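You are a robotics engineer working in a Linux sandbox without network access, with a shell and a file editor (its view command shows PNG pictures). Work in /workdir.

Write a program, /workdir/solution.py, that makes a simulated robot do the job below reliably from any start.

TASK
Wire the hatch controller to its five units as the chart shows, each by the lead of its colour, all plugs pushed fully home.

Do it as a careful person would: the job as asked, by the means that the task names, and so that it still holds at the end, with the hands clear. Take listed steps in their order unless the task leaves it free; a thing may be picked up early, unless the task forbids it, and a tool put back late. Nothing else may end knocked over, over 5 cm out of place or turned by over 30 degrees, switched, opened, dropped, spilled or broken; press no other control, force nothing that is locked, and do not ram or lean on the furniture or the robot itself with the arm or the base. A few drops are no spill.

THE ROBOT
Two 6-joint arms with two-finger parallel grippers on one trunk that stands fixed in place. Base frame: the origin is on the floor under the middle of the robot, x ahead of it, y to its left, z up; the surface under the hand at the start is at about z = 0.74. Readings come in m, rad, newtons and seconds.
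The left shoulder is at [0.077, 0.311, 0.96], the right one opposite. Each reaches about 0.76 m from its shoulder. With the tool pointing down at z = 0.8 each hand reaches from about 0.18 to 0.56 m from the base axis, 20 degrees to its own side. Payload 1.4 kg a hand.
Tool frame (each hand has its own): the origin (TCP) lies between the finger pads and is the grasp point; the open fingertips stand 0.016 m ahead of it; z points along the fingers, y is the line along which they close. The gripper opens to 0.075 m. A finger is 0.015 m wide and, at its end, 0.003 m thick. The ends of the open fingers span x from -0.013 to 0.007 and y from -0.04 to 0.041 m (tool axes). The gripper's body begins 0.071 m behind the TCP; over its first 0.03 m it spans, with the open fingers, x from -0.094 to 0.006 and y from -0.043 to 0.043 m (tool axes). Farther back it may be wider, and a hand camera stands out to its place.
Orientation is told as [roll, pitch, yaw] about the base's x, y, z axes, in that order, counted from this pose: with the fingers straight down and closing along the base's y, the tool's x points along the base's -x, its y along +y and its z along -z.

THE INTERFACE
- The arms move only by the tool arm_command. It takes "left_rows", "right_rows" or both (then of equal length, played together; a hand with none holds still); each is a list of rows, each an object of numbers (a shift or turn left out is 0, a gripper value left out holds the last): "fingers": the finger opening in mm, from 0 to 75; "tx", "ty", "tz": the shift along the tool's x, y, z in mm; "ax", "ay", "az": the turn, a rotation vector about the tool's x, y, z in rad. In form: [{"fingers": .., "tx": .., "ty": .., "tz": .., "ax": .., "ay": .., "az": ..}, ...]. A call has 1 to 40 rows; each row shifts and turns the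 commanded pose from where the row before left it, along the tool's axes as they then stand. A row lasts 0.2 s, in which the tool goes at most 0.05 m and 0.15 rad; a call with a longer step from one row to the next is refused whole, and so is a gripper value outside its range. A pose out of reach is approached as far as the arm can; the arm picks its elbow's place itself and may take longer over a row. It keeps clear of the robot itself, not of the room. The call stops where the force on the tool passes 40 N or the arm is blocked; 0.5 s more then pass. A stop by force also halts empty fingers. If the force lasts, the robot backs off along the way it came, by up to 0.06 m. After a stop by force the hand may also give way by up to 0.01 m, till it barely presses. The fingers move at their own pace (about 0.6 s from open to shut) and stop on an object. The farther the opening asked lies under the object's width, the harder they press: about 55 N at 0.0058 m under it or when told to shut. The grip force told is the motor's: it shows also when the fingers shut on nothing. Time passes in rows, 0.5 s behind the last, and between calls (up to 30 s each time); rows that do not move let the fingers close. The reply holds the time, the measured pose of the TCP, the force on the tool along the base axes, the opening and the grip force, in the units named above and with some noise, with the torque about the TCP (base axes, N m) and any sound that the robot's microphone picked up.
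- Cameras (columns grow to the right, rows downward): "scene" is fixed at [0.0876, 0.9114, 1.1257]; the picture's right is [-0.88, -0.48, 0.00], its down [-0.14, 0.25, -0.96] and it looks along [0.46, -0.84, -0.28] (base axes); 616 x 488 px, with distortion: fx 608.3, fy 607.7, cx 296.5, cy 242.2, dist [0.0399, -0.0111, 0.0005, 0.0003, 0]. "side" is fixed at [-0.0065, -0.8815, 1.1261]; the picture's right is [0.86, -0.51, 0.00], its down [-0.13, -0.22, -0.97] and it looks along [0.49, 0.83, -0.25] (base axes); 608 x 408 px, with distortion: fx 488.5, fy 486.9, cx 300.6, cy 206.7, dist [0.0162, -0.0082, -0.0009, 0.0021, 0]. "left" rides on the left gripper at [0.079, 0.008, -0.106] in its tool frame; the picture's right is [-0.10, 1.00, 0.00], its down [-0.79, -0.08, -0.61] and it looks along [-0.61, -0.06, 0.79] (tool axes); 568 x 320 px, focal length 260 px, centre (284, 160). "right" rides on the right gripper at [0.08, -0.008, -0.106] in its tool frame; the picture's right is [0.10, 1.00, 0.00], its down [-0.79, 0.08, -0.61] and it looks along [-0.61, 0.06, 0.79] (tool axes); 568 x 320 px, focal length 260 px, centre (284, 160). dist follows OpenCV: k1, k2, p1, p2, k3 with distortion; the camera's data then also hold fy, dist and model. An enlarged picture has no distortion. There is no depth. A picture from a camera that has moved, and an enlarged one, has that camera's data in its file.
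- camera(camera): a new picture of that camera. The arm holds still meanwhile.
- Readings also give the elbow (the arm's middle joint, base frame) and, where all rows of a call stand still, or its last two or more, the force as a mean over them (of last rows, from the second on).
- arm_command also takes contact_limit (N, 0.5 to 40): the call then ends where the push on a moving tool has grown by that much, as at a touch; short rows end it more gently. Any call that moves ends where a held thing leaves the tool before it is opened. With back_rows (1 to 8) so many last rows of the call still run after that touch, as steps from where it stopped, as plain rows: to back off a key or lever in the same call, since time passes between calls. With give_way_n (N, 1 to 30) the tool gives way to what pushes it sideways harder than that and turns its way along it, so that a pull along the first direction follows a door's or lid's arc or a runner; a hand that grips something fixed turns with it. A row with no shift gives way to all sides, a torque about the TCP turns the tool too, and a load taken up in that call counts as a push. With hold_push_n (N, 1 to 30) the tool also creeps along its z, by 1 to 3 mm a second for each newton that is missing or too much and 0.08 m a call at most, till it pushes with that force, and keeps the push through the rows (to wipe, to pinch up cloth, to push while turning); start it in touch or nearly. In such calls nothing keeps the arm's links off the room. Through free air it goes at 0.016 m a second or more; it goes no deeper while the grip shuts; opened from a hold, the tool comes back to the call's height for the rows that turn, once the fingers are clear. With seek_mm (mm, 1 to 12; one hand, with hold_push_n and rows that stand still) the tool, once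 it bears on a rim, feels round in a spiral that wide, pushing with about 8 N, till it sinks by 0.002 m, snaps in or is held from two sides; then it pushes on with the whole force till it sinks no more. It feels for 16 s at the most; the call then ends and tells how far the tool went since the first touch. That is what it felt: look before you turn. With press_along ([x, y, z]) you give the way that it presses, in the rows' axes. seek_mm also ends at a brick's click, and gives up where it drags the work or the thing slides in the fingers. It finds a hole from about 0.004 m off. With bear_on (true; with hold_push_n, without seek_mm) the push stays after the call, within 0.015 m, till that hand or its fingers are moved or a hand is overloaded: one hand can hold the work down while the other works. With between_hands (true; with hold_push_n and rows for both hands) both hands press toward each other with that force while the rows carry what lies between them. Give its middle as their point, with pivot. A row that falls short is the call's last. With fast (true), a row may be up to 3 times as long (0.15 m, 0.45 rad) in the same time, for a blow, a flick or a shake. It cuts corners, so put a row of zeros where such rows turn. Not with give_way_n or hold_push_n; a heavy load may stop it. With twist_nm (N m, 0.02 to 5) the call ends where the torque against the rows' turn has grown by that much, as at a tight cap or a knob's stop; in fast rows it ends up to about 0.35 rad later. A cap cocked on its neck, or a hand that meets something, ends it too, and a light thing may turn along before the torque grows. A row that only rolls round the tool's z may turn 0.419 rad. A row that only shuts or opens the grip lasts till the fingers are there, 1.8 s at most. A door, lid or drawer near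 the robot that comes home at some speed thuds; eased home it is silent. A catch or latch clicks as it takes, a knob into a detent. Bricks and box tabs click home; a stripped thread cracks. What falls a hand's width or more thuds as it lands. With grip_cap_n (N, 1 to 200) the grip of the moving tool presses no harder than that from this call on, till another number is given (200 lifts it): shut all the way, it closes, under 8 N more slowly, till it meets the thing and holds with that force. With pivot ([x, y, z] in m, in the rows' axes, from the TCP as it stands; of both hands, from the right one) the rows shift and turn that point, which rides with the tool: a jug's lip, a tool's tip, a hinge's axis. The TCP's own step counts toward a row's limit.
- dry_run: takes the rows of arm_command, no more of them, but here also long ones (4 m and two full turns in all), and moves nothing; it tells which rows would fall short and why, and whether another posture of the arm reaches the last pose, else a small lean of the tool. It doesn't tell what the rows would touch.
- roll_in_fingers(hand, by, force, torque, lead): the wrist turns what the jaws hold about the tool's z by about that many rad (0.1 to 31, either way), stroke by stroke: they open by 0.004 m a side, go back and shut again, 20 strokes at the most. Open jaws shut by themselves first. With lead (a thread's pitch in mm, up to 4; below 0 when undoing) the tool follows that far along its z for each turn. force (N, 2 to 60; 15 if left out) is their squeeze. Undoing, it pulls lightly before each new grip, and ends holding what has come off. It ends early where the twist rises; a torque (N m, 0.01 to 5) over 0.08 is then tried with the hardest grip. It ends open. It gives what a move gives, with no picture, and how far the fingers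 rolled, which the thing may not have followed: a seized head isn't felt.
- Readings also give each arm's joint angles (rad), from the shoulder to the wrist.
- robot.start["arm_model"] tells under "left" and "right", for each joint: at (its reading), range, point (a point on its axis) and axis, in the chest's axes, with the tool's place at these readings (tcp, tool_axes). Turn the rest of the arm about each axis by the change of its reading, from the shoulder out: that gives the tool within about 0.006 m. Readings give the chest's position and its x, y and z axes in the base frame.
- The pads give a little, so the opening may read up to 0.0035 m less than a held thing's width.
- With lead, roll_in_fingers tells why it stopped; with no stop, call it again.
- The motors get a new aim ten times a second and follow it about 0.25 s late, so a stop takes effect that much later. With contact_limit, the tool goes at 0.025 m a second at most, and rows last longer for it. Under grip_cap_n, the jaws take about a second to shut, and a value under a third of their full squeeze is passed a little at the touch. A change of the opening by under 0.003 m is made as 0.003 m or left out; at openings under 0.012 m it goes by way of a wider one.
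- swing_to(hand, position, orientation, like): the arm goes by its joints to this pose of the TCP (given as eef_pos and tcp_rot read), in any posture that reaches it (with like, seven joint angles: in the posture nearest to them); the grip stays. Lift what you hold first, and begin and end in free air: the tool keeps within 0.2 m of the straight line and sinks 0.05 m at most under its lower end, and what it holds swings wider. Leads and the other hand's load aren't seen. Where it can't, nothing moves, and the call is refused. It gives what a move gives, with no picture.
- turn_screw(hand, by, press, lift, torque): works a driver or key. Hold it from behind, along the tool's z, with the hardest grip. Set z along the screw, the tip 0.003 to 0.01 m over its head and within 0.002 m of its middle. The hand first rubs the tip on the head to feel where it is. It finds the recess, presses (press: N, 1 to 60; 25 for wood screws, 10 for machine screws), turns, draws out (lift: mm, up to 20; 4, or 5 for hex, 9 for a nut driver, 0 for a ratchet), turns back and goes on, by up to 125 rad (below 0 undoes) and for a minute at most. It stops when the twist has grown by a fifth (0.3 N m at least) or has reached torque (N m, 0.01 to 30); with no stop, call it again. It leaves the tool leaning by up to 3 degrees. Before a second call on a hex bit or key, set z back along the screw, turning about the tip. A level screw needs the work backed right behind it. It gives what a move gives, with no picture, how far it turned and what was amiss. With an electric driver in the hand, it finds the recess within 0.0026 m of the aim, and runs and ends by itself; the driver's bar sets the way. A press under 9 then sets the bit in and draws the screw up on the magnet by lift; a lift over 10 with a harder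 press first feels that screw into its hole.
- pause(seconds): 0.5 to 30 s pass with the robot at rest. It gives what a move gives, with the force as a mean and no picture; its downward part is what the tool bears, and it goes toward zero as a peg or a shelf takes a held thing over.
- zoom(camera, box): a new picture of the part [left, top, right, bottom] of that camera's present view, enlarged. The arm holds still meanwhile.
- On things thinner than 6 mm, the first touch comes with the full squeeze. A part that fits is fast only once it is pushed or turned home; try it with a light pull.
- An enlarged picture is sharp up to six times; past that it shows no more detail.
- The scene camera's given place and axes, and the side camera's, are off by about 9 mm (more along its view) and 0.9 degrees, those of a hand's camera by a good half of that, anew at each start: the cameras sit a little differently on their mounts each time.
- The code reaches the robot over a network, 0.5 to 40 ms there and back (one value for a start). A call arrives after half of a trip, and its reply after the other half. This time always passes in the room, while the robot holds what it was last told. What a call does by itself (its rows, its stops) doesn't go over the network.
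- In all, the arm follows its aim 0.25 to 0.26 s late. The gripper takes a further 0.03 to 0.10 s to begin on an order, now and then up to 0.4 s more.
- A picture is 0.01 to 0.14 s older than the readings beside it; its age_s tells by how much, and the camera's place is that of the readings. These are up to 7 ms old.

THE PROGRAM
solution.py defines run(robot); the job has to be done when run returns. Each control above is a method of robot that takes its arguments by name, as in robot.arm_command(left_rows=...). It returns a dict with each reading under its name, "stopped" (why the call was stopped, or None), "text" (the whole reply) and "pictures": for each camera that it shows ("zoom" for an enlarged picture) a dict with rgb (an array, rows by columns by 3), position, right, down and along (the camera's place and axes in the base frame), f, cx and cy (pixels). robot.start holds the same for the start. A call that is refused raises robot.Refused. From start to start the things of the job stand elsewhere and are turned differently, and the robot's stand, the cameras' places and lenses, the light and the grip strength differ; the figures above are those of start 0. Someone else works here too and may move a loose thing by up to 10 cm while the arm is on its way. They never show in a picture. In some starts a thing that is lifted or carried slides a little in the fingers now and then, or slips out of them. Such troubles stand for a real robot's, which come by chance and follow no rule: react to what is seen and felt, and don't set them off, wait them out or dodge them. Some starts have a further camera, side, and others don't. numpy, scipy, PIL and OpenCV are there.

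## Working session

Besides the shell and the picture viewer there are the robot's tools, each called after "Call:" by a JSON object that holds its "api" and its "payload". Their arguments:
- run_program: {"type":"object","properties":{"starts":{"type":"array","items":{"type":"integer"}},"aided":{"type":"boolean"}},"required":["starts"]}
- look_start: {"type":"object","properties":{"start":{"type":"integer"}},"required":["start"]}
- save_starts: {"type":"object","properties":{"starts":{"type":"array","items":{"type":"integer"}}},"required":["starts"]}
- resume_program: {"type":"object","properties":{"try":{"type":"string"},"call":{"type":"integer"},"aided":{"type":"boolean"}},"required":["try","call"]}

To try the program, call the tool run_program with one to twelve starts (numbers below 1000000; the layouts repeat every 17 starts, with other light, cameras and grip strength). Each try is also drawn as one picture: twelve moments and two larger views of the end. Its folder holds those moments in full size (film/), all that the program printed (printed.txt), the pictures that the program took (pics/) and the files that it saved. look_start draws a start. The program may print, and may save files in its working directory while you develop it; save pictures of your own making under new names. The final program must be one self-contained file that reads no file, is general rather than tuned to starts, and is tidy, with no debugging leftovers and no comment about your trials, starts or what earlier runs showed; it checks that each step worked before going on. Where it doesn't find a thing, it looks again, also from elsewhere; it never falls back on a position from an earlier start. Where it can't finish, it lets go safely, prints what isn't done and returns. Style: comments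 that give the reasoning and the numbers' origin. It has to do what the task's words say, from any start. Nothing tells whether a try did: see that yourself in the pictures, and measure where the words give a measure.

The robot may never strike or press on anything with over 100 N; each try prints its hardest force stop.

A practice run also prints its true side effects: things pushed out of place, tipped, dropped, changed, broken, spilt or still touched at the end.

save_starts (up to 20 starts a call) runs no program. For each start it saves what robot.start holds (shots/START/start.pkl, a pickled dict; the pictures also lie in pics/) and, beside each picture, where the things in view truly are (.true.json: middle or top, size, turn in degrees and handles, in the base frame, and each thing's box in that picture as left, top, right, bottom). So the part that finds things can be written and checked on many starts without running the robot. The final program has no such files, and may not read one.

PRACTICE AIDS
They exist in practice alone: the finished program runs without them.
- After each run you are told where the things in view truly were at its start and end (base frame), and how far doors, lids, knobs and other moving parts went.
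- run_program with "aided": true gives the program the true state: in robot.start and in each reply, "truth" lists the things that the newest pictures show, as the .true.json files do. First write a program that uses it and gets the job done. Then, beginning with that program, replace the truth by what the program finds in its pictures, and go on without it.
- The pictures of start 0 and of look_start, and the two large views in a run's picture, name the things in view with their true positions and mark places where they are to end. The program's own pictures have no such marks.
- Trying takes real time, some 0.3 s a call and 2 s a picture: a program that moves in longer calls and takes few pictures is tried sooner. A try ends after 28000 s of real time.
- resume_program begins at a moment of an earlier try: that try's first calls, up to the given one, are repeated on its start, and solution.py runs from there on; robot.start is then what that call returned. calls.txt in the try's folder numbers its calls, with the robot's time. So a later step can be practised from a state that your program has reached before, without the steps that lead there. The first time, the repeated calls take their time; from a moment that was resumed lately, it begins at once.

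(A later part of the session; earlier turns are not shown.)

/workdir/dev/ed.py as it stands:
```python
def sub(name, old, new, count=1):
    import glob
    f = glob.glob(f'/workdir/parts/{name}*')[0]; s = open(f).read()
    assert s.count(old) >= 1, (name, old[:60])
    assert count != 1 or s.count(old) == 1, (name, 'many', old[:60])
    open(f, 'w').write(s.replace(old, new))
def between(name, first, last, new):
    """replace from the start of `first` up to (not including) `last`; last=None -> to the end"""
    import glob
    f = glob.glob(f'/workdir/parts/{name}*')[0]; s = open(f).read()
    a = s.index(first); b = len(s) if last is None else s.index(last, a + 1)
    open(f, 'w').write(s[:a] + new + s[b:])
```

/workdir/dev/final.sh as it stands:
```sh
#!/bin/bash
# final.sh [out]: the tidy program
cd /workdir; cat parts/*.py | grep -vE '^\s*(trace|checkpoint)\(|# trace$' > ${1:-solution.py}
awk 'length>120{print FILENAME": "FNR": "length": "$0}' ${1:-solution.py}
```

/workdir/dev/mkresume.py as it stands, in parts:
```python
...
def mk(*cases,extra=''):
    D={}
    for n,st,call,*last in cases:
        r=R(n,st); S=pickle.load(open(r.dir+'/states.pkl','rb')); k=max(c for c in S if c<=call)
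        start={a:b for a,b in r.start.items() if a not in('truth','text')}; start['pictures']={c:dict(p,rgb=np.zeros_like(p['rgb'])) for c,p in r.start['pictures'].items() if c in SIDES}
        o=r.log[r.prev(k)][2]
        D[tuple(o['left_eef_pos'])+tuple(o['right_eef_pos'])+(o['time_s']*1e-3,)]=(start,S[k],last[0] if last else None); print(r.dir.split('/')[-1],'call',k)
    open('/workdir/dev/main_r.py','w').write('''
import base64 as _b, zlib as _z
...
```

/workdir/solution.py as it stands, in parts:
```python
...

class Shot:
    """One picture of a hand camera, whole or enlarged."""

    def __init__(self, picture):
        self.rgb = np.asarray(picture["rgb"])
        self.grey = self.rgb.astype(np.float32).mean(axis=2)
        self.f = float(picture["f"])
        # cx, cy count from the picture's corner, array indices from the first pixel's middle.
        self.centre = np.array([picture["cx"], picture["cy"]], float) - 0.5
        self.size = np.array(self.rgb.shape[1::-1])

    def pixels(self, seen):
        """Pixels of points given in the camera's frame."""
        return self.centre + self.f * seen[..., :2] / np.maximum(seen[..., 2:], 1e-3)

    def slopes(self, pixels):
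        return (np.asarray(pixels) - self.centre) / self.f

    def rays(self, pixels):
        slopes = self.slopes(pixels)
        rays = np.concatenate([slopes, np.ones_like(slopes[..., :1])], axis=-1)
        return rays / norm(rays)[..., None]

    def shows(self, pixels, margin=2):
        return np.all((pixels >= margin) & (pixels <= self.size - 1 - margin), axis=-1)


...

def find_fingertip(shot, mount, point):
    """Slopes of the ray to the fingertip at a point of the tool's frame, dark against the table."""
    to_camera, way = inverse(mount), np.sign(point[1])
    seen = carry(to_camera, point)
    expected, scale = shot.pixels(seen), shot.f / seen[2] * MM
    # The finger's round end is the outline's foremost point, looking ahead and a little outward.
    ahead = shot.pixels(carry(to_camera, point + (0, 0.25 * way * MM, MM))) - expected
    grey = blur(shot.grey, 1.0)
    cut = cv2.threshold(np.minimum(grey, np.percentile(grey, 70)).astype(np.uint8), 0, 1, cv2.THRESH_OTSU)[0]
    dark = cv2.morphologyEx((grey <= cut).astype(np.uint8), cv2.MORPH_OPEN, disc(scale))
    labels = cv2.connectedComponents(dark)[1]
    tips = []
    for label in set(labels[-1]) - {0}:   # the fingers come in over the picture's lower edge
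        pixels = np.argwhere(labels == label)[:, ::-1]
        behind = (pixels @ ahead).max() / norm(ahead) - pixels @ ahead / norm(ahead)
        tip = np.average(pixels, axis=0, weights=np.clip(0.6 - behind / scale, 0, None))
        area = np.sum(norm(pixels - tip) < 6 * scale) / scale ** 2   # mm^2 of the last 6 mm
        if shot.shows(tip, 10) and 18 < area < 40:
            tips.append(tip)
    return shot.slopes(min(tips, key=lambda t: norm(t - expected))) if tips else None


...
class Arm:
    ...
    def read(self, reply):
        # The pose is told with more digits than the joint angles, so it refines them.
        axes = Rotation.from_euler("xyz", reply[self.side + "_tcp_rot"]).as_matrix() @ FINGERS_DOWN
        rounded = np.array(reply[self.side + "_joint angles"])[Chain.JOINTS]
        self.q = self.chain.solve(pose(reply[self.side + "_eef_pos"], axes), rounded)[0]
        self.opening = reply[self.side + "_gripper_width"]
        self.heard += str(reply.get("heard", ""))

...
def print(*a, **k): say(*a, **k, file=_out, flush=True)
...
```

```bash
cd /workdir && sed -n 1080,1590p /tmp/f.py
```

```text
        off_table = camera[..., 2, :].min(axis=-1) - self.cal.table + 8 * MM
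        return np.minimum(np.minimum(angles - low, high - angles).min(axis=-1),
                          np.min([unused, off_stand, off_table], axis=0) / 0.1)

    def roll(self, tool):
        """How far the hand is rolled from the arm's plane, anticlockwise as seen from the wrist."""
        return self.chain.postures(tool)[0][5] * self.outward

    def room_to_robot(self, angles):
        tool, pivots, _ = self.chain.links(angles - self.offsets)
        points = carry(tool, OPEN_HAND)
        limb = np.vstack([np.linspace(pivots[0] - 0.1 * UP, pivots[1], 6), np.linspace(pivots[1], pivots[2], 10)])
        return min((np.abs(points) - STAND).max(axis=1).min(), norm(points[:, None] - limb).min() - ELBOW_ROOM)

    def reach(self, tool, spare=0.06):
        """The angles for a tool pose, with spare rad to the end of every joint's range; or None."""
        if self.slack(tool) < spare:
            return None
        angles = self.chain.solve(tool, self.chain.postures(tool)[0])[0]
        return angles if self.room_to_robot(angles) > (spare - 0.1) * 0.1 else None

    def lifted(self, tool, rise):
        """The pose raised. Where that is out of reach, the arm also folds toward its start posture till it isn't."""
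        goal = raised(tool, rise)
        angles = np.clip(self.chain.postures(goal)[0], *self.limits(0))
        folding = np.linspace(angles, np.r_[angles[0], self.chain.home[1:]], 100)[:20]
        tools = [goal, *map(self.chain.forward, folding)]
        return next((other for other in tools if self.reach(other) is not None), goal)

    def clearance(self, tools, opening):
        """The least distance from the obstacles that the hand or the wrist has at any of the tool poses."""
        points = hand_points(opening)
        hands = [carry(tool, points) for tool in tools]
        wrists = [self.chain.links(angles)[1][4] for angles in self.chain.postures(np.array(tools))[0]]
        return min(self.table.clearance(hands).min(), self.table.clearance(wrists).min() - WRIST_RADIUS)

    def plan(self, goals, step):
        """Angles, row by row, through the goals: the TCP goes straight and the joints turn it evenly."""
        path = [self.angles]
        for goal in goals:
            first, last = path[-1], self.reach(goal)
            if last is None:
                raise Hindered("a pose is out of reach")
            start = self.chain.forward(first)
            for share in progress(max(distance(start, goal), 0.2 * np.abs(last - first).max()) / step):
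                angles = first + share * (last - first)
                tool = self.chain.forward(angles)
                tool[:3, 3] = start[:3, 3] + share * (goal - start)[:3, 3]
                path.append(self.chain.solve(tool, angles, self.limits(0.05))[0])

    def aims_along(self, path):
        """Aims that lead each joint by its friction, on the side to which it is going."""
        lead, band, aims = self.aim - self.sag - self.q - self.lag, FRICTION + BACKLASH, []
        for before, angles in zip(path, path[1:]):
            lead = np.clip(lead + 3 * (angles - before), np.minimum(lead, -band), np.maximum(lead, band))
            lead = np.where(np.abs(angles - before) > 0.005, np.clip(lead, -band, band), lead)
            aims.append(angles - self.cal.joint_errors(self.side, angles) - self.play + self.sag + lead)
        return aims

    def within_rows(self, aims):
        """The aims, with more put between those that lie farther apart than a row can go."""
        spaced = []
        for before, after in zip([self.aim, *aims], aims):
            count = int(distance(self.chain.forward(before), self.chain.forward(after)) / LONGEST) + 1
            spaced += list(np.linspace(before, after, count + 1)[1:])
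        return spaced

    def anchor(self):
        """After a stop the commanded pose is unknown; a swing to where the tool is makes it known again."""
        if self.side not in self.adrift:
            return
        self.adrift.remove(self.side)
        self.read(self.robot.pause(seconds=0.5))
        self.aim, tool = self.q.copy(), self.chain.forward(self.q)
        turned = Rotation.from_matrix(tool[:3, :3] @ FINGERS_DOWN).as_euler("xyz")
        try:
            self.read(self.robot.swing_to(hand=self.side, position=tool[:3, 3].tolist(), orientation=turned.tolist()))
        except self.robot.Refused:
            pass   # then the measured pose is the best guess of the command

    def send(self, aims, fingers=None):
        """Rows count from the last commanded pose, so any aims can be told as rows."""
        self.anchor()
        aims = self.within_rows(aims)
        for first in range(0, len(aims), MOST_ROWS):
            part = np.array([self.aim, *aims[first:first + MOST_ROWS]])
            tools, rows = [self.chain.forward(aim) for aim in part], []
            for before, after in zip(tools, tools[1:]):
                step = inverse(before) @ after
                values = np.r_[step[:3, 3] / MM, turn_vector(step[:3, :3])].tolist()
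                rows.append(dict(zip(("tx", "ty", "tz", "ax", "ay", "az"), values)))
            if fingers is not None:
                rows[0]["fingers"], self.shutting = fingers / MM, fingers == 0
            try:
                reply = self.robot.arm_command(**{self.side + "_rows": rows})
            except self.robot.Refused as refusal:
                raise Hindered(f"the robot refuses a move: {refusal}") from refusal
            motor, self.aim = self.q, part[-1]
            self.read(reply)
            # Replay the motors' way through friction and backlash, to know where the links now are.
            for aim in part - self.sag:
                moved = np.clip(motor, aim - FRICTION, aim + FRICTION)
                moved = np.where(np.abs(moved - self.q) > 2 * FRICTION, moved, motor)
                self.lag, motor = np.clip(self.lag - (moved - motor), -BACKLASH, BACKLASH), moved
            self.lag = np.clip(self.lag - (self.q - motor), -BACKLASH, BACKLASH)
            if reply["stopped"] or "out of reach" in reply["text"]:
                self.adrift.update(SIDES)
                raise Hindered(reply["stopped"] or "the arm fell short")

    def follow(self, path, fingers=None, touching=False):
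        self.send(self.aims_along(path), fingers)
        if not touching:
            last = path[-1] - path[-4]
            if np.abs(last).max() > 0.25:   # after so quick an end, the arm may still swing when the reply is made
                self.send([self.aim])
            off = self.aim - self.q - np.sign(last) * FRICTION - self.sag
            self.sag += np.where(np.abs(last) > FRICTION, 0.4 * np.clip(off, -FRICTION, FRICTION), 0)

    def move(self, *goals, step=FAST, fingers=None, touching=False):
        self.anchor()
        self.follow(self.plan(goals, step), fingers, touching)

    def travel(self, *goals, step=FAST, fingers=None):
        """As move, but by way of the lowest height at which the hand clears the obstacles."""
        self.anchor()
        start, opening = self.tool, max(self.opening, fingers or 0)
        room = min(12 * MM, self.clearance([start, goals[-1]], opening) - 3 * MM)
        own_room = min(self.room_to_robot(self.angles), 0) - 5 * MM
        for height in self.cal.table + np.array([0, 0.09, 0.13, 0.18]):
            way = [self.lifted(tool, height - tool[2, 3]) if tool[2, 3] < height else tool for tool in (start, *goals)]
            path = self.plan(way[int(start[2, 3] >= height):] + [goals[-1]] * int(goals[-1][2, 3] < height), step)
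            if (self.clearance([self.chain.forward(angles) for angles in path], opening) > room
                    and min(map(self.room_to_robot, path)) > own_room):
                return self.follow(path, fingers)
        raise Hindered("there is no free way")

    def set_fingers(self, opening):
        self.anchor()
        self.send([self.aim], opening)

    def relax(self):
        """Aim at where the arm is, so that it presses on nothing."""
        self.anchor()
        self.send([self.q + self.sag])

    def strained(self, goal, point, force):
        """The aim at which the joints hold the tool at goal while it pushes with a force at a point."""
        angles = self.chain.solve(goal, self.angles)[0]
        _, pivots, axes = self.chain.links(angles)
        return angles - self.angles + self.q + self.sag + np.cross(axes, point - pivots) @ force / STIFFNESS

    def look(self, whole=True):
        look = Look(self.side, self.q + self.lag, self.opening)
        look.play = self.play.copy()
        if whole:
            look.shots.append(Shot(self.robot.camera(camera=self.side)["pictures"][self.side]))
        return look

    def crop(self, look, middle, times):
        """Add an enlarged picture round a pixel of the whole one to a look."""
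        size = self.frame.size / times
        corner = np.clip(middle - size / 2, 0, self.frame.size - size)
        reply = self.robot.zoom(camera=self.side, box=np.r_[corner, corner + size].tolist())
        look.shots.append(Shot(reply["pictures"]["zoom"]))
        return look.shots[-1]

    def enlarge(self, look, point, times):
        return self.crop(look, self.frame.pixels(carry(inverse(self.cal.camera(look)), point)), times)

    def look_at_panel(self):
        """A look with the nearest socket in view enlarged."""
        look = self.look()
        sockets = np.array([self.cal.socket(name)[:3, 3] for name in SOCKETS])
        sockets = sockets[self.frame.shows(self.frame.pixels(carry(inverse(self.camera), sockets)), 10)]
        if len(sockets):
            self.enlarge(look, sockets[norm(sockets - self.tool[:3, 3]).argmin()], 2.2)
        return look

    def learn(self, look):
        """Take a look of the unloaded arm into the calibration; tells how many marks held."""
        count = self.cal.add(look) or self.cal.add(look, 15.0)
        self.play, look.shots = look.play.copy(), []
        return count

    def measure_fingertips(self):
        """Tie the camera to the fingers. It needs a plain ground behind them; tells whether it held."""
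        mount, points, rays = self.cal.mount(self.side), [], []
        for opening in (60 * MM, 32 * MM):   # wide enough not to take one finger for the other
            self.set_fingers(opening)
            for way in (-1, 1):
                points.append(FINGERTIP * (1, way, 1) + (0, way * self.opening / 2, 0))
                shot = self.enlarge(self.look(False), carry(self.tool, points[-1] - (5 * MM, 0, 5 * MM)), 5)
                rays.append(find_fingertip(shot, mount, points[-1]))
                if rays[-1] is None:
                    return False
        # Four rays fix the camera's three shifts with room to spare, so a false tip shows as a misfit.
        found = np.array(points), np.array(rays), np.full(4, 0.2 * MM / norm(mount[:3, 3]))
        miss, by_point = ray_residuals(mount, *found, 1e3)
        jac = by_point.reshape(-1, 3)
        if np.abs(miss - jac @ np.linalg.lstsq(jac, miss, rcond=None)[0]).max() > 3:
            return False
        self.cal.fingertips[self.side] = found
        self.cal.fit((30, 5, 2))
        return True


# ---------------------------------------------------------------- taking up and laying down a plug

PAD = np.array([1.0, 0, 12.5]) * MM   # where a fingertip that is down on the table meets a grip's side
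# The fingers lean toward the nose by tilt, or toward the cable if backward, and meet the grip back
# from its face. They may come askew, to swing the camera clear of a box; the plug turns as they shut.
Hold = namedtuple("Hold", "backward tilt back skew")
SKEWS = np.array([0, 12, -12, 24, -24, 36, -36, 48, -48]) * DEG
# To plug in, the fingers must lean and keep back far enough to pass under the boxes' upper edges.
PLUGGING_HOLDS = [[Hold(False, tilt * DEG, back * MM, skew) for back in (16, 19, 22, 14) for tilt in (35, 39, 31)]
                  for skew in SKEWS]
MOVING_HOLDS = [[Hold(backward, tilt * DEG, back * MM, skew) for back in (14, 19, 9, 23, 5)]
                for skew in SKEWS for tilt in (10, 0, 20, 28, -12, 35, 41, -24) for backward in (False, True)]
HOVER = 50 * MM     # over a plug, from where the hand camera sees it between the fingers
LEEWAY = 5 * MM     # between each open finger and the grip
FOOTING = 10 * MM   # beside a grip: the leeway, a fingertip's 3 mm, and 2 mm by which the hand may miss
GAPS = np.arange(1, 40, 2) * MM   # beside a grip, where cables are looked for
CARRY = 70 * MM     # over the table: above the plugs that are home and their cables, yet no height to fall from
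SPARE = 0.12        # rad that a plan keeps to the joints' limits, for what a closer look will change


def holding(plug, hold, shut=True):
    """The tool's pose in the plug's frame; the fingers end 0.5 mm over the plug's underside."""
    tool = tool_pose((0, 0, 0), np.pi * hold.backward + (0 if shut else hold.skew), hold.tilt)
    lowest = carry(tool, np.array([(6, 0, 17), (-1, 0, 17)]) * MM)[:, 2].min()
    return pose((-hold.back, 0, 0.5 * MM - plug.height / 2) - np.r_[carry(tool, PAD)[:2], lowest]) @ tool


def opening_for(plug, hold):
    return plug.width + 2 * LEEWAY + (plug.grip + 8 * MM) * abs(np.sin(hold.skew))


def cables_beside(table, plug, place, back):
    """On a grip's left and right, for each of the GAPS, the share of a fingertip's room that other leads seem to fill.

    It goes by the last close look: along the plug, that shows the gaps well but not the heights.
    """
    points = [[[(x * MM - back, way * (plug.width / 2 + gap), z * MM - plug.height / 2)
                for x in range(-6, 7, 3) for z in (2, 6, 10)] for gap in GAPS] for way in (1, -1)]
    return cables(table.views[-1:], carry(place, points), plug).mean(axis=-1)


def first_possible(arm, tools, opening, spare):
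    """The index of the first of the tool poses that the arm can come down to from straight above, or None."""
    for i in np.flatnonzero(np.minimum(arm.slack(tools), arm.slack(raised(tools, CARRY))) > spare):
        way = [raised(tools[i], height) for height in np.linspace(0, CARRY, 5)]
        if (all(arm.reach(tool, spare) is not None for tool in (way[0], way[-1]))
                and arm.clearance(way, opening) > 40 * MM * spare):
            return i
    return None


def choose_hold(arm, plug, place, holds, spare=SPARE):
    tools = place @ np.array([holding(plug, hold, False) for hold in holds])
    first = first_possible(arm, tools, opening_for(plug, holds[0]), spare)
    return None if first is None else holds[first]


def look_closely(arm, plug, expected):
    """Where a plug lies, by the camera of the hand over it, less the roll that the fingers undo as they shut."""
    table, look, spot = arm.table, arm.look_at_panel(), carry(expected, plug.middle)
    arm.learn(look)
    view = table.view(look, arm.enlarge(look, spot, 3))
    place, share, count = fit_loose_plug(plug, expected, view, LYING, (5, 3, 2, 1, 0.6))
    if share < 0.85 or count < 50:
        spots = [spot] + [other for other in thick_spots(view, plug) if 8 * MM < norm(other - spot) < 35 * MM]
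        fits = [(place, share)] if share > 0.55 and count > 50 else []
        place, _ = max(fits + [recognise(view, plug, other, LYING) for other in spots], key=lambda fit: fit[1])
    table.views.append(view)
    if place is None:
        table.sightings.clear()
        table.phantoms.append(spot)
        raise Hindered(f"the {plug.colour} plug isn't where it seemed to be")
    table.sightings = {plug.colour: place}
    # A flat plug that its cable holds up on one edge would be jammed corner to corner by level fingers.
    tipped = 0 if plug.round else wrap(4 * np.arctan2(*place[2, 1:3])) / 4
    return unrolled(place) @ pose(axes=turn((tipped - np.clip(tipped, -12 * DEG, 12 * DEG), 0, 0)))


def come_down(arm, goal, place):
    """Lower the open fingers round the grip of the plug at a place; tells whether they got there.

    A joint that sticks leaves the hand some millimetres off. Then it comes down anew, aiming off the other way.
    """
    aim, allowed = goal, np.array([3, 2.5, 2]) * MM
    for attempts_left in (2, 1, 0):
        arm.move(aim, step=SLOW, touching=True)
        error = (arm.tool - goal)[:3, 3]
        worst = np.max(np.abs(error @ place[:3, :3]) / allowed)
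        if worst < 1 or worst > 3 or not attempts_left:   # over 3, a finger stands on something
            return worst < 1.7
        aim = pose(-0.25 * error) @ aim   # going up and down frees the joint, which mends the rest
        arm.move(raised(aim, HOVER / 4), step=SLOW)


def push_off_cables(arm, plug, place, hold):
    """Push a plug away from another lead that runs along it; gives its new pose, or None if it wasn't moved.

    Fingers that shut there would pinch that lead too, unnoticed, and then tear it from its sockets.
    """
    covered = cables_beside(arm.table, plug, place, hold.back) > 0.3
    left, right = np.where(covered, GAPS, GAPS[-1]).min(axis=1)
    if min(left, right) > FOOTING:
        return None
    # 7 mm over the table, an open finger clears the thickest cable and still meets the flattest grip.
    start = raised(place @ holding(plug, hold, False), 6.5 * MM)
    away = np.sign(left - right) * unrolled(place)[:3, 1]
    for aside in np.arange(abs(left - right) / 2, 3.5 * MM, -2 * MM):
        moved, end = pose(aside * away) @ place, pose((aside + (arm.opening - plug.width) / 2) * away) @ start
        if arm.reach(end) is not None and arm.table.across(moved[:3, 3])[0] < TABLE_EDGE - 40 * MM:
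            arm.move(start, end, step=SLOW, touching=True)
            arm.table.sightings.clear()
            return moved
    return None


def draw_from_under_cables(arm, plug, held):
    """Draw a plug that was just gripped backward if another lead may cross over its nose, which would hook that."""
    place = arm.tool @ held
    over_nose = carry(place, [(x * MM, 0, z * MM) for x in range(-8, 16, 3) for z in (10, 20, 30)])
    drawn = raised(pose(-30 * MM * place[:3, 0]) @ arm.tool, 12 * MM)
    crossed = cables(arm.table.views[-1:], over_nose, plug, PLUGS["white"]).any()   # the nose itself shines white
    if crossed and first_possible(arm, drawn[None], arm.opening, 0.08) is not None:
        arm.move(drawn, step=0.01, touching=True)


def shut_on(arm, plug, place, hold):
    """Come down and grip; gives the plug's pose in the tool's frame, or None with the fingers open again."""
    goal, opening = place @ holding(plug, hold, False), arm.opening
    if come_down(arm, goal, place):
        arm.table.sightings.clear()
        arm.relax()
        arm.set_fingers(0)
        if has_grip(arm, plug):
            held = inverse(holding(plug, hold))   # the fingers have centred the plug and turned it their way
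            held[[0, 2], 3] += (inverse(arm.tool) @ goal)[[0, 2], 3]
            return held
        arm.set_fingers(opening)
    return None


def take(arm, plug, place, holds):
    """Shut the fingers on a plug's grip, where the least cable is; gives its pose in the tool's frame."""
    hold = choose_hold(arm, plug, place, holds) or holds[0]
    arm.travel(raised(place @ holding(plug, hold, False), HOVER), fingers=opening_for(plug, hold))
    for may_push in (True, True, True, False, False):
        first = look_closely(arm, plug, place)
        cable = {h.back: cables_beside(arm.table, plug, first, h.back)[:, GAPS < FOOTING].mean() for h in holds}
        hold = choose_hold(arm, plug, first, sorted(holds, key=lambda h: round(cable[h.back], 1)), 0.08)
        if hold is None:
            break
        relative = holding(plug, hold, False)
        arm.travel(raised(first @ relative, HOVER / 2), step=STEADY)
        place = look_closely(arm, plug, first)
        if norm((first - place)[:3, 3]) < LEEWAY:   # else one of the looks erred, or the plug has been moved
            if may_push and (moved := push_off_cables(arm, plug, place, hold)) is not None:
                place = moved
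            elif (held := shut_on(arm, plug, place, hold)) is not None:
                return held
            else:
                holds = [other for other in holds if other.back != hold.back] or holds
        arm.move(arm.lifted(place @ relative, HOVER), step=STEADY)
    raise Hindered(f"the fingers get no clean hold of the {plug.colour} plug")


def has_grip(arm, plug):
    """The pads give by up to 3.5 mm; a cable alone reads 5 mm at most, one beside the grip 3 mm more than it."""
    return any(-3.5 * MM < arm.opening - size < 0.8 * MM for size in (plug.width, plug.height))


def held_on_its_side(arm, plug):
    """Whether the fingers, whose pads mostly give 1 mm, span a flat plug's height rather than its width."""
    return not plug.round and arm.opening + MM < (plug.width + plug.height) / 2


def lift(arm):
    rise = arm.cal.table + CARRY - carry(arm.tool, PAD)[2]
    if rise > 5 * MM:
        arm.move(arm.lifted(arm.tool, rise), step=STEADY)


def bring(arm, plug, held, goal):
    """Carry the held plug to over a goal."""
    lift(arm)
    arm.travel(raised(goal, arm.cal.table + CARRY - goal[2, 3]) @ inverse(held), step=0.028)
    if not has_grip(arm, plug):
        raise Hindered(f"the {plug.colour} plug has slipped out")


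def lay_down(arm, plug, held, goal):
    bring(arm, plug, held, goal)
    arm.learn(arm.look_at_panel())
    tool, opening = goal @ inverse(held), arm.opening + 2 * LEEWAY
    lowest = min(goal[2, 3] - plug.height / 2, carry(tool, hand_points(opening))[:, 2].min())
    tool = raised(tool, arm.cal.table + MM - lowest)
    arm.move(raised(tool, 10 * MM), tool, step=STEADY, touching=True)
    arm.set_fingers(opening)
    if abs(goal[2, 1]) > 0.5:   # a plug that is tipped out lies on the lower finger till that is drawn away
        arm.move(pose(30 * MM * goal[:3, 2]) @ tool)


# A cable droops from about 80 mm behind a held plug's face, and is taut at 0.4 m from there to the
# other plug. Held 0.34 m high, it leaves that plug's weight on the table, so that it doesn't swing,
# yet draws it along only 0.21 m behind and tail up, so that it climbs over other cables.
DROOP, TOW_HEIGHT, TRAIL = 80 * MM, 0.34, 0.21
TOW_LANE = 0.19   # before the fronts: outside the finished leads


def aloft(arm, held, point, roll):
    """The tool pose that holds the cable as near to a point as it can, pitched as little as the wrist needs."""
    base = arm.chain.points[0]
    radius = norm((point - base)[:2])
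    for nudge, pitch in product(sorted(np.arange(-0.2, 0.21, 0.02), key=abs), np.arange(0, 91, 6) * DEG):
        target = position = point + (point - base) * (1, 1, 0) * nudge / radius
        for _ in range(4):
            tool = (level_pose(position, np.arctan2(*(position - base)[1::-1]))
                    @ pose(axes=turn((0, -pitch, 0))) @ tool_pose((0, 0, 0), roll, 0))
            position = position + target - carry(tool @ held, (-DROOP, 0, 0))
        if norm((tool[:3, 3] - base)[:2]) > 0.17 and arm.reach(tool, SPARE) is not None:
            return tool
    raise Hindered("the arm can't hold the lead high enough")


def tow(arm, held, mate, goal):
    """Draw the held plug's mate round the end of the row and along its front, to a lead's length from the goal."""
    table = arm.table
    (depth, _), (right, goal_right) = table.across([mate[:3, 3], goal[:3, 3]])
    way = np.sign(right)
    first_roll, last_roll = arm.roll(arm.tool), arm.roll(goal @ inverse(held))
    wide, lane_roll = way * (ROW_END + TRAIL), np.clip(last_roll, -1.3, 1.3)
    corners = [(*table.across(arm.tool[:3, 3]), TOW_HEIGHT - 0.05, first_roll)]
    if abs(right) < ROW_END + 60 * MM:
        corners.append((depth + 0.04, wide, TOW_HEIGHT, first_roll))
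    corners.append((TABLE_EDGE, wide, TOW_HEIGHT, lane_roll))
    lane = np.linspace(wide, goal_right + way * (0.38 - TRAIL), 5)[1:]
    corners += [(TOW_LANE, along, TOW_HEIGHT, lane_roll) for along in lane]
    # It comes down over the lane, so that the slack falls away from the row.
    corners.append((TOW_LANE, goal_right + way * 0.06, 0.14, last_roll))
    lift(arm)
    arm.travel(*[aloft(arm, held, table.spot(*corner), roll) for *corner, roll in corners], step=0.028)


# ---------------------------------------------------------------- plugging in

# Doubt of a held plug's pose: the fingers fix its side position, yaw and roll, but it can slide and pitch.
HELD = (1.5 * MM, 0.5 * MM, 0.8 * MM, 0.6 * DEG, 3.5 * DEG, 1.2 * DEG)
# Doubt of the pose of a plug in a socket: only its depth is open.
SEATED = (5 * MM, 0.3 * MM, 0.2 * MM, 0.6 * DEG, 0.6 * DEG, 0.6 * DEG)
# Pushes (N): one that only seats the nose, one that drives it some way in if it has found the hole,
# and those that send it home. Push fits need up to 24 N; the arm stops at a reading of 40 N.
TOUCH, PROBE, HOME_PUSHES = 5, 13, (24, 28, 32)
HOME = 0.9 * MM   # three times the error of a plug's depth as it is seen; the latch takes within about 1 mm


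def measure_held(arm, plug, held):
    """The plug's pose in the tool's frame, by sight. It may have slid or pitched between the pads."""
    look, expected, pad = arm.look(False), arm.tool @ held, carry(inverse(held), PAD)
    shot = arm.enlarge(look, carry(expected, plug.middle), 4)
    view = View(shot, arm.camera, np.zeros(shot.grey.shape, np.uint8), arm.cal.table)
    slides = [pose(pad + (along * MM, 0, down * MM), turn((0, pitch * DEG, 0))) @ pose(-pad)
              for pitch, along, down in product((0, -16, 16), (0, -5, 5), (0, -3))]
    fits = [fit_plug(plug, expected @ slide, view, HELD, edge_test=any_contrast) for slide in slides]
    slid, contrast, _ = max(fits, key=lambda fit: fit[1])
    place, share, _ = fit_plug(plug, expected, view, HELD)
    other = fit_plug(plug, slid, view, HELD, (1, 0.6))
    if contrast > 1.1 * fits[0][1] and other[1] > 1.1 * share:   # either test alone is misled by the fingers' shadow
        place, share, _ = other
    # Even in the fingers' shade, 0.4 of the outline agrees. Pitched far, it is seen too nearly end on to aim it.
    if share < 0.25 or place[:3, 0] @ expected[:3, 0] < np.cos(14 * DEG):
        raise Hindered(f"the {plug.colour} plug has shifted in the fingers")
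    return inverse(arm.tool) @ place


def nose_offset(arm, plug, held, name):
    """Where the tip of the held plug is in the socket's frame, by sight of the panel."""
    look = arm.look_at_panel()
    if not arm.cal.place(look):
        raise Hindered(f"the surroundings of {name} are not to be seen")
    return carry(inverse(arm.cal.socket(name)) @ arm.cal.tool(look) @ held, (plug.nose, 0, 0))


def push(arm, name, force, advance):
    """Push along the socket's axis, following the plug by advance, and ease off.

    The joints are springs, so a force is commanded as the aims that it would take.
    """
    socket, start = arm.cal.socket(name), arm.tool
    rising = np.linspace(0, 1, 7)[1:]
    course = [(share, TOUCH + (force - TOUCH) * share) for share in rising] + [(1, force)] * 3
    course += [(1, force + (TOUCH - force) * share) for share in rising[1::2]]
    try:
        arm.send([arm.strained(pose(socket[:3, 0] * advance * share) @ start, socket[:3, 3], socket[:3, 0] * load)
                  for share, load in course])
    except Hindered:   # a hard push on a plug that is home can count as blocked; what follows checks on it
        arm.anchor()


def enter(arm, plug, held, name):
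    """Bring the nose into the hole; gives the plug's pose in the hand and how deep the nose is."""
    def facing(gap):
        return arm.cal.socket(name) @ pose((-plug.nose - gap, *(offset - drift))) @ inverse(held)

    offset, drift = np.zeros((2, 2))
    arm.move(facing(30 * MM), step=STEADY)
    # The holes take a nose from about 1 mm off, and the arm comes in within 0.7 mm on average. So if
```

```bash
cd /workdir && cat > /tmp/e.py <<'EOF'
import sys; sys.path.insert(0,'/workdir/dev')
from ed import *
sub('10', 'class Shot:\n', '# ---------------------------------------------------------------- pictures\n\nclass Shot:\n')
sub('35', 'def find_fingertip(', '# ---------------------------------------------------------------- the hand\'s own shape\n\ndef find_fingertip(')
EOF
python3 /tmp/e.py; dev/final.sh; grep -n "trace\|checkpoint\|six(\|where(self\|show(\|open(\|pickle\|imwrite" solution.py; python3 -c "
import ast,sys
src=open('solution.py').read(); ast.parse(src)
import importlib.util
sp=importlib.util.spec_from_file_location('s','solution.py'); m=importlib.util.module_from_spec(sp); sp.loader.exec_module(m); print('ok', m.run)
"; python3 -m pyflakes solution.py 2>&1 | head; grep -n -i "start [0-9]\|trial\|run [0-9]\|earlier run" solution.py; grep -n "^# ------" solution.py; cp -r parts dev/parts_029; cp solution.py dev/final_029.py; rm -rf __pycache__
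```

```text
ok <function run at 0x7f3282285f80>
python3.13: No module named pyflakes
27:# ---------------------------------------------------------------- geometry
170:# ---------------------------------------------------------------- pictures
219:# ---------------------------------------------------------------- the row of boxes
363:# ---------------------------------------------------------------- calibration by sight
543:# ---------------------------------------------------------------- the hand's own shape
605:# ---------------------------------------------------------------- plugs
894:# ---------------------------------------------------------------- what is on the table
994:# ---------------------------------------------------------------- moving an arm
1291:# ---------------------------------------------------------------- taking up and laying down a plug
1532:# ---------------------------------------------------------------- plugging in
1687:# ---------------------------------------------------------------- the job
```

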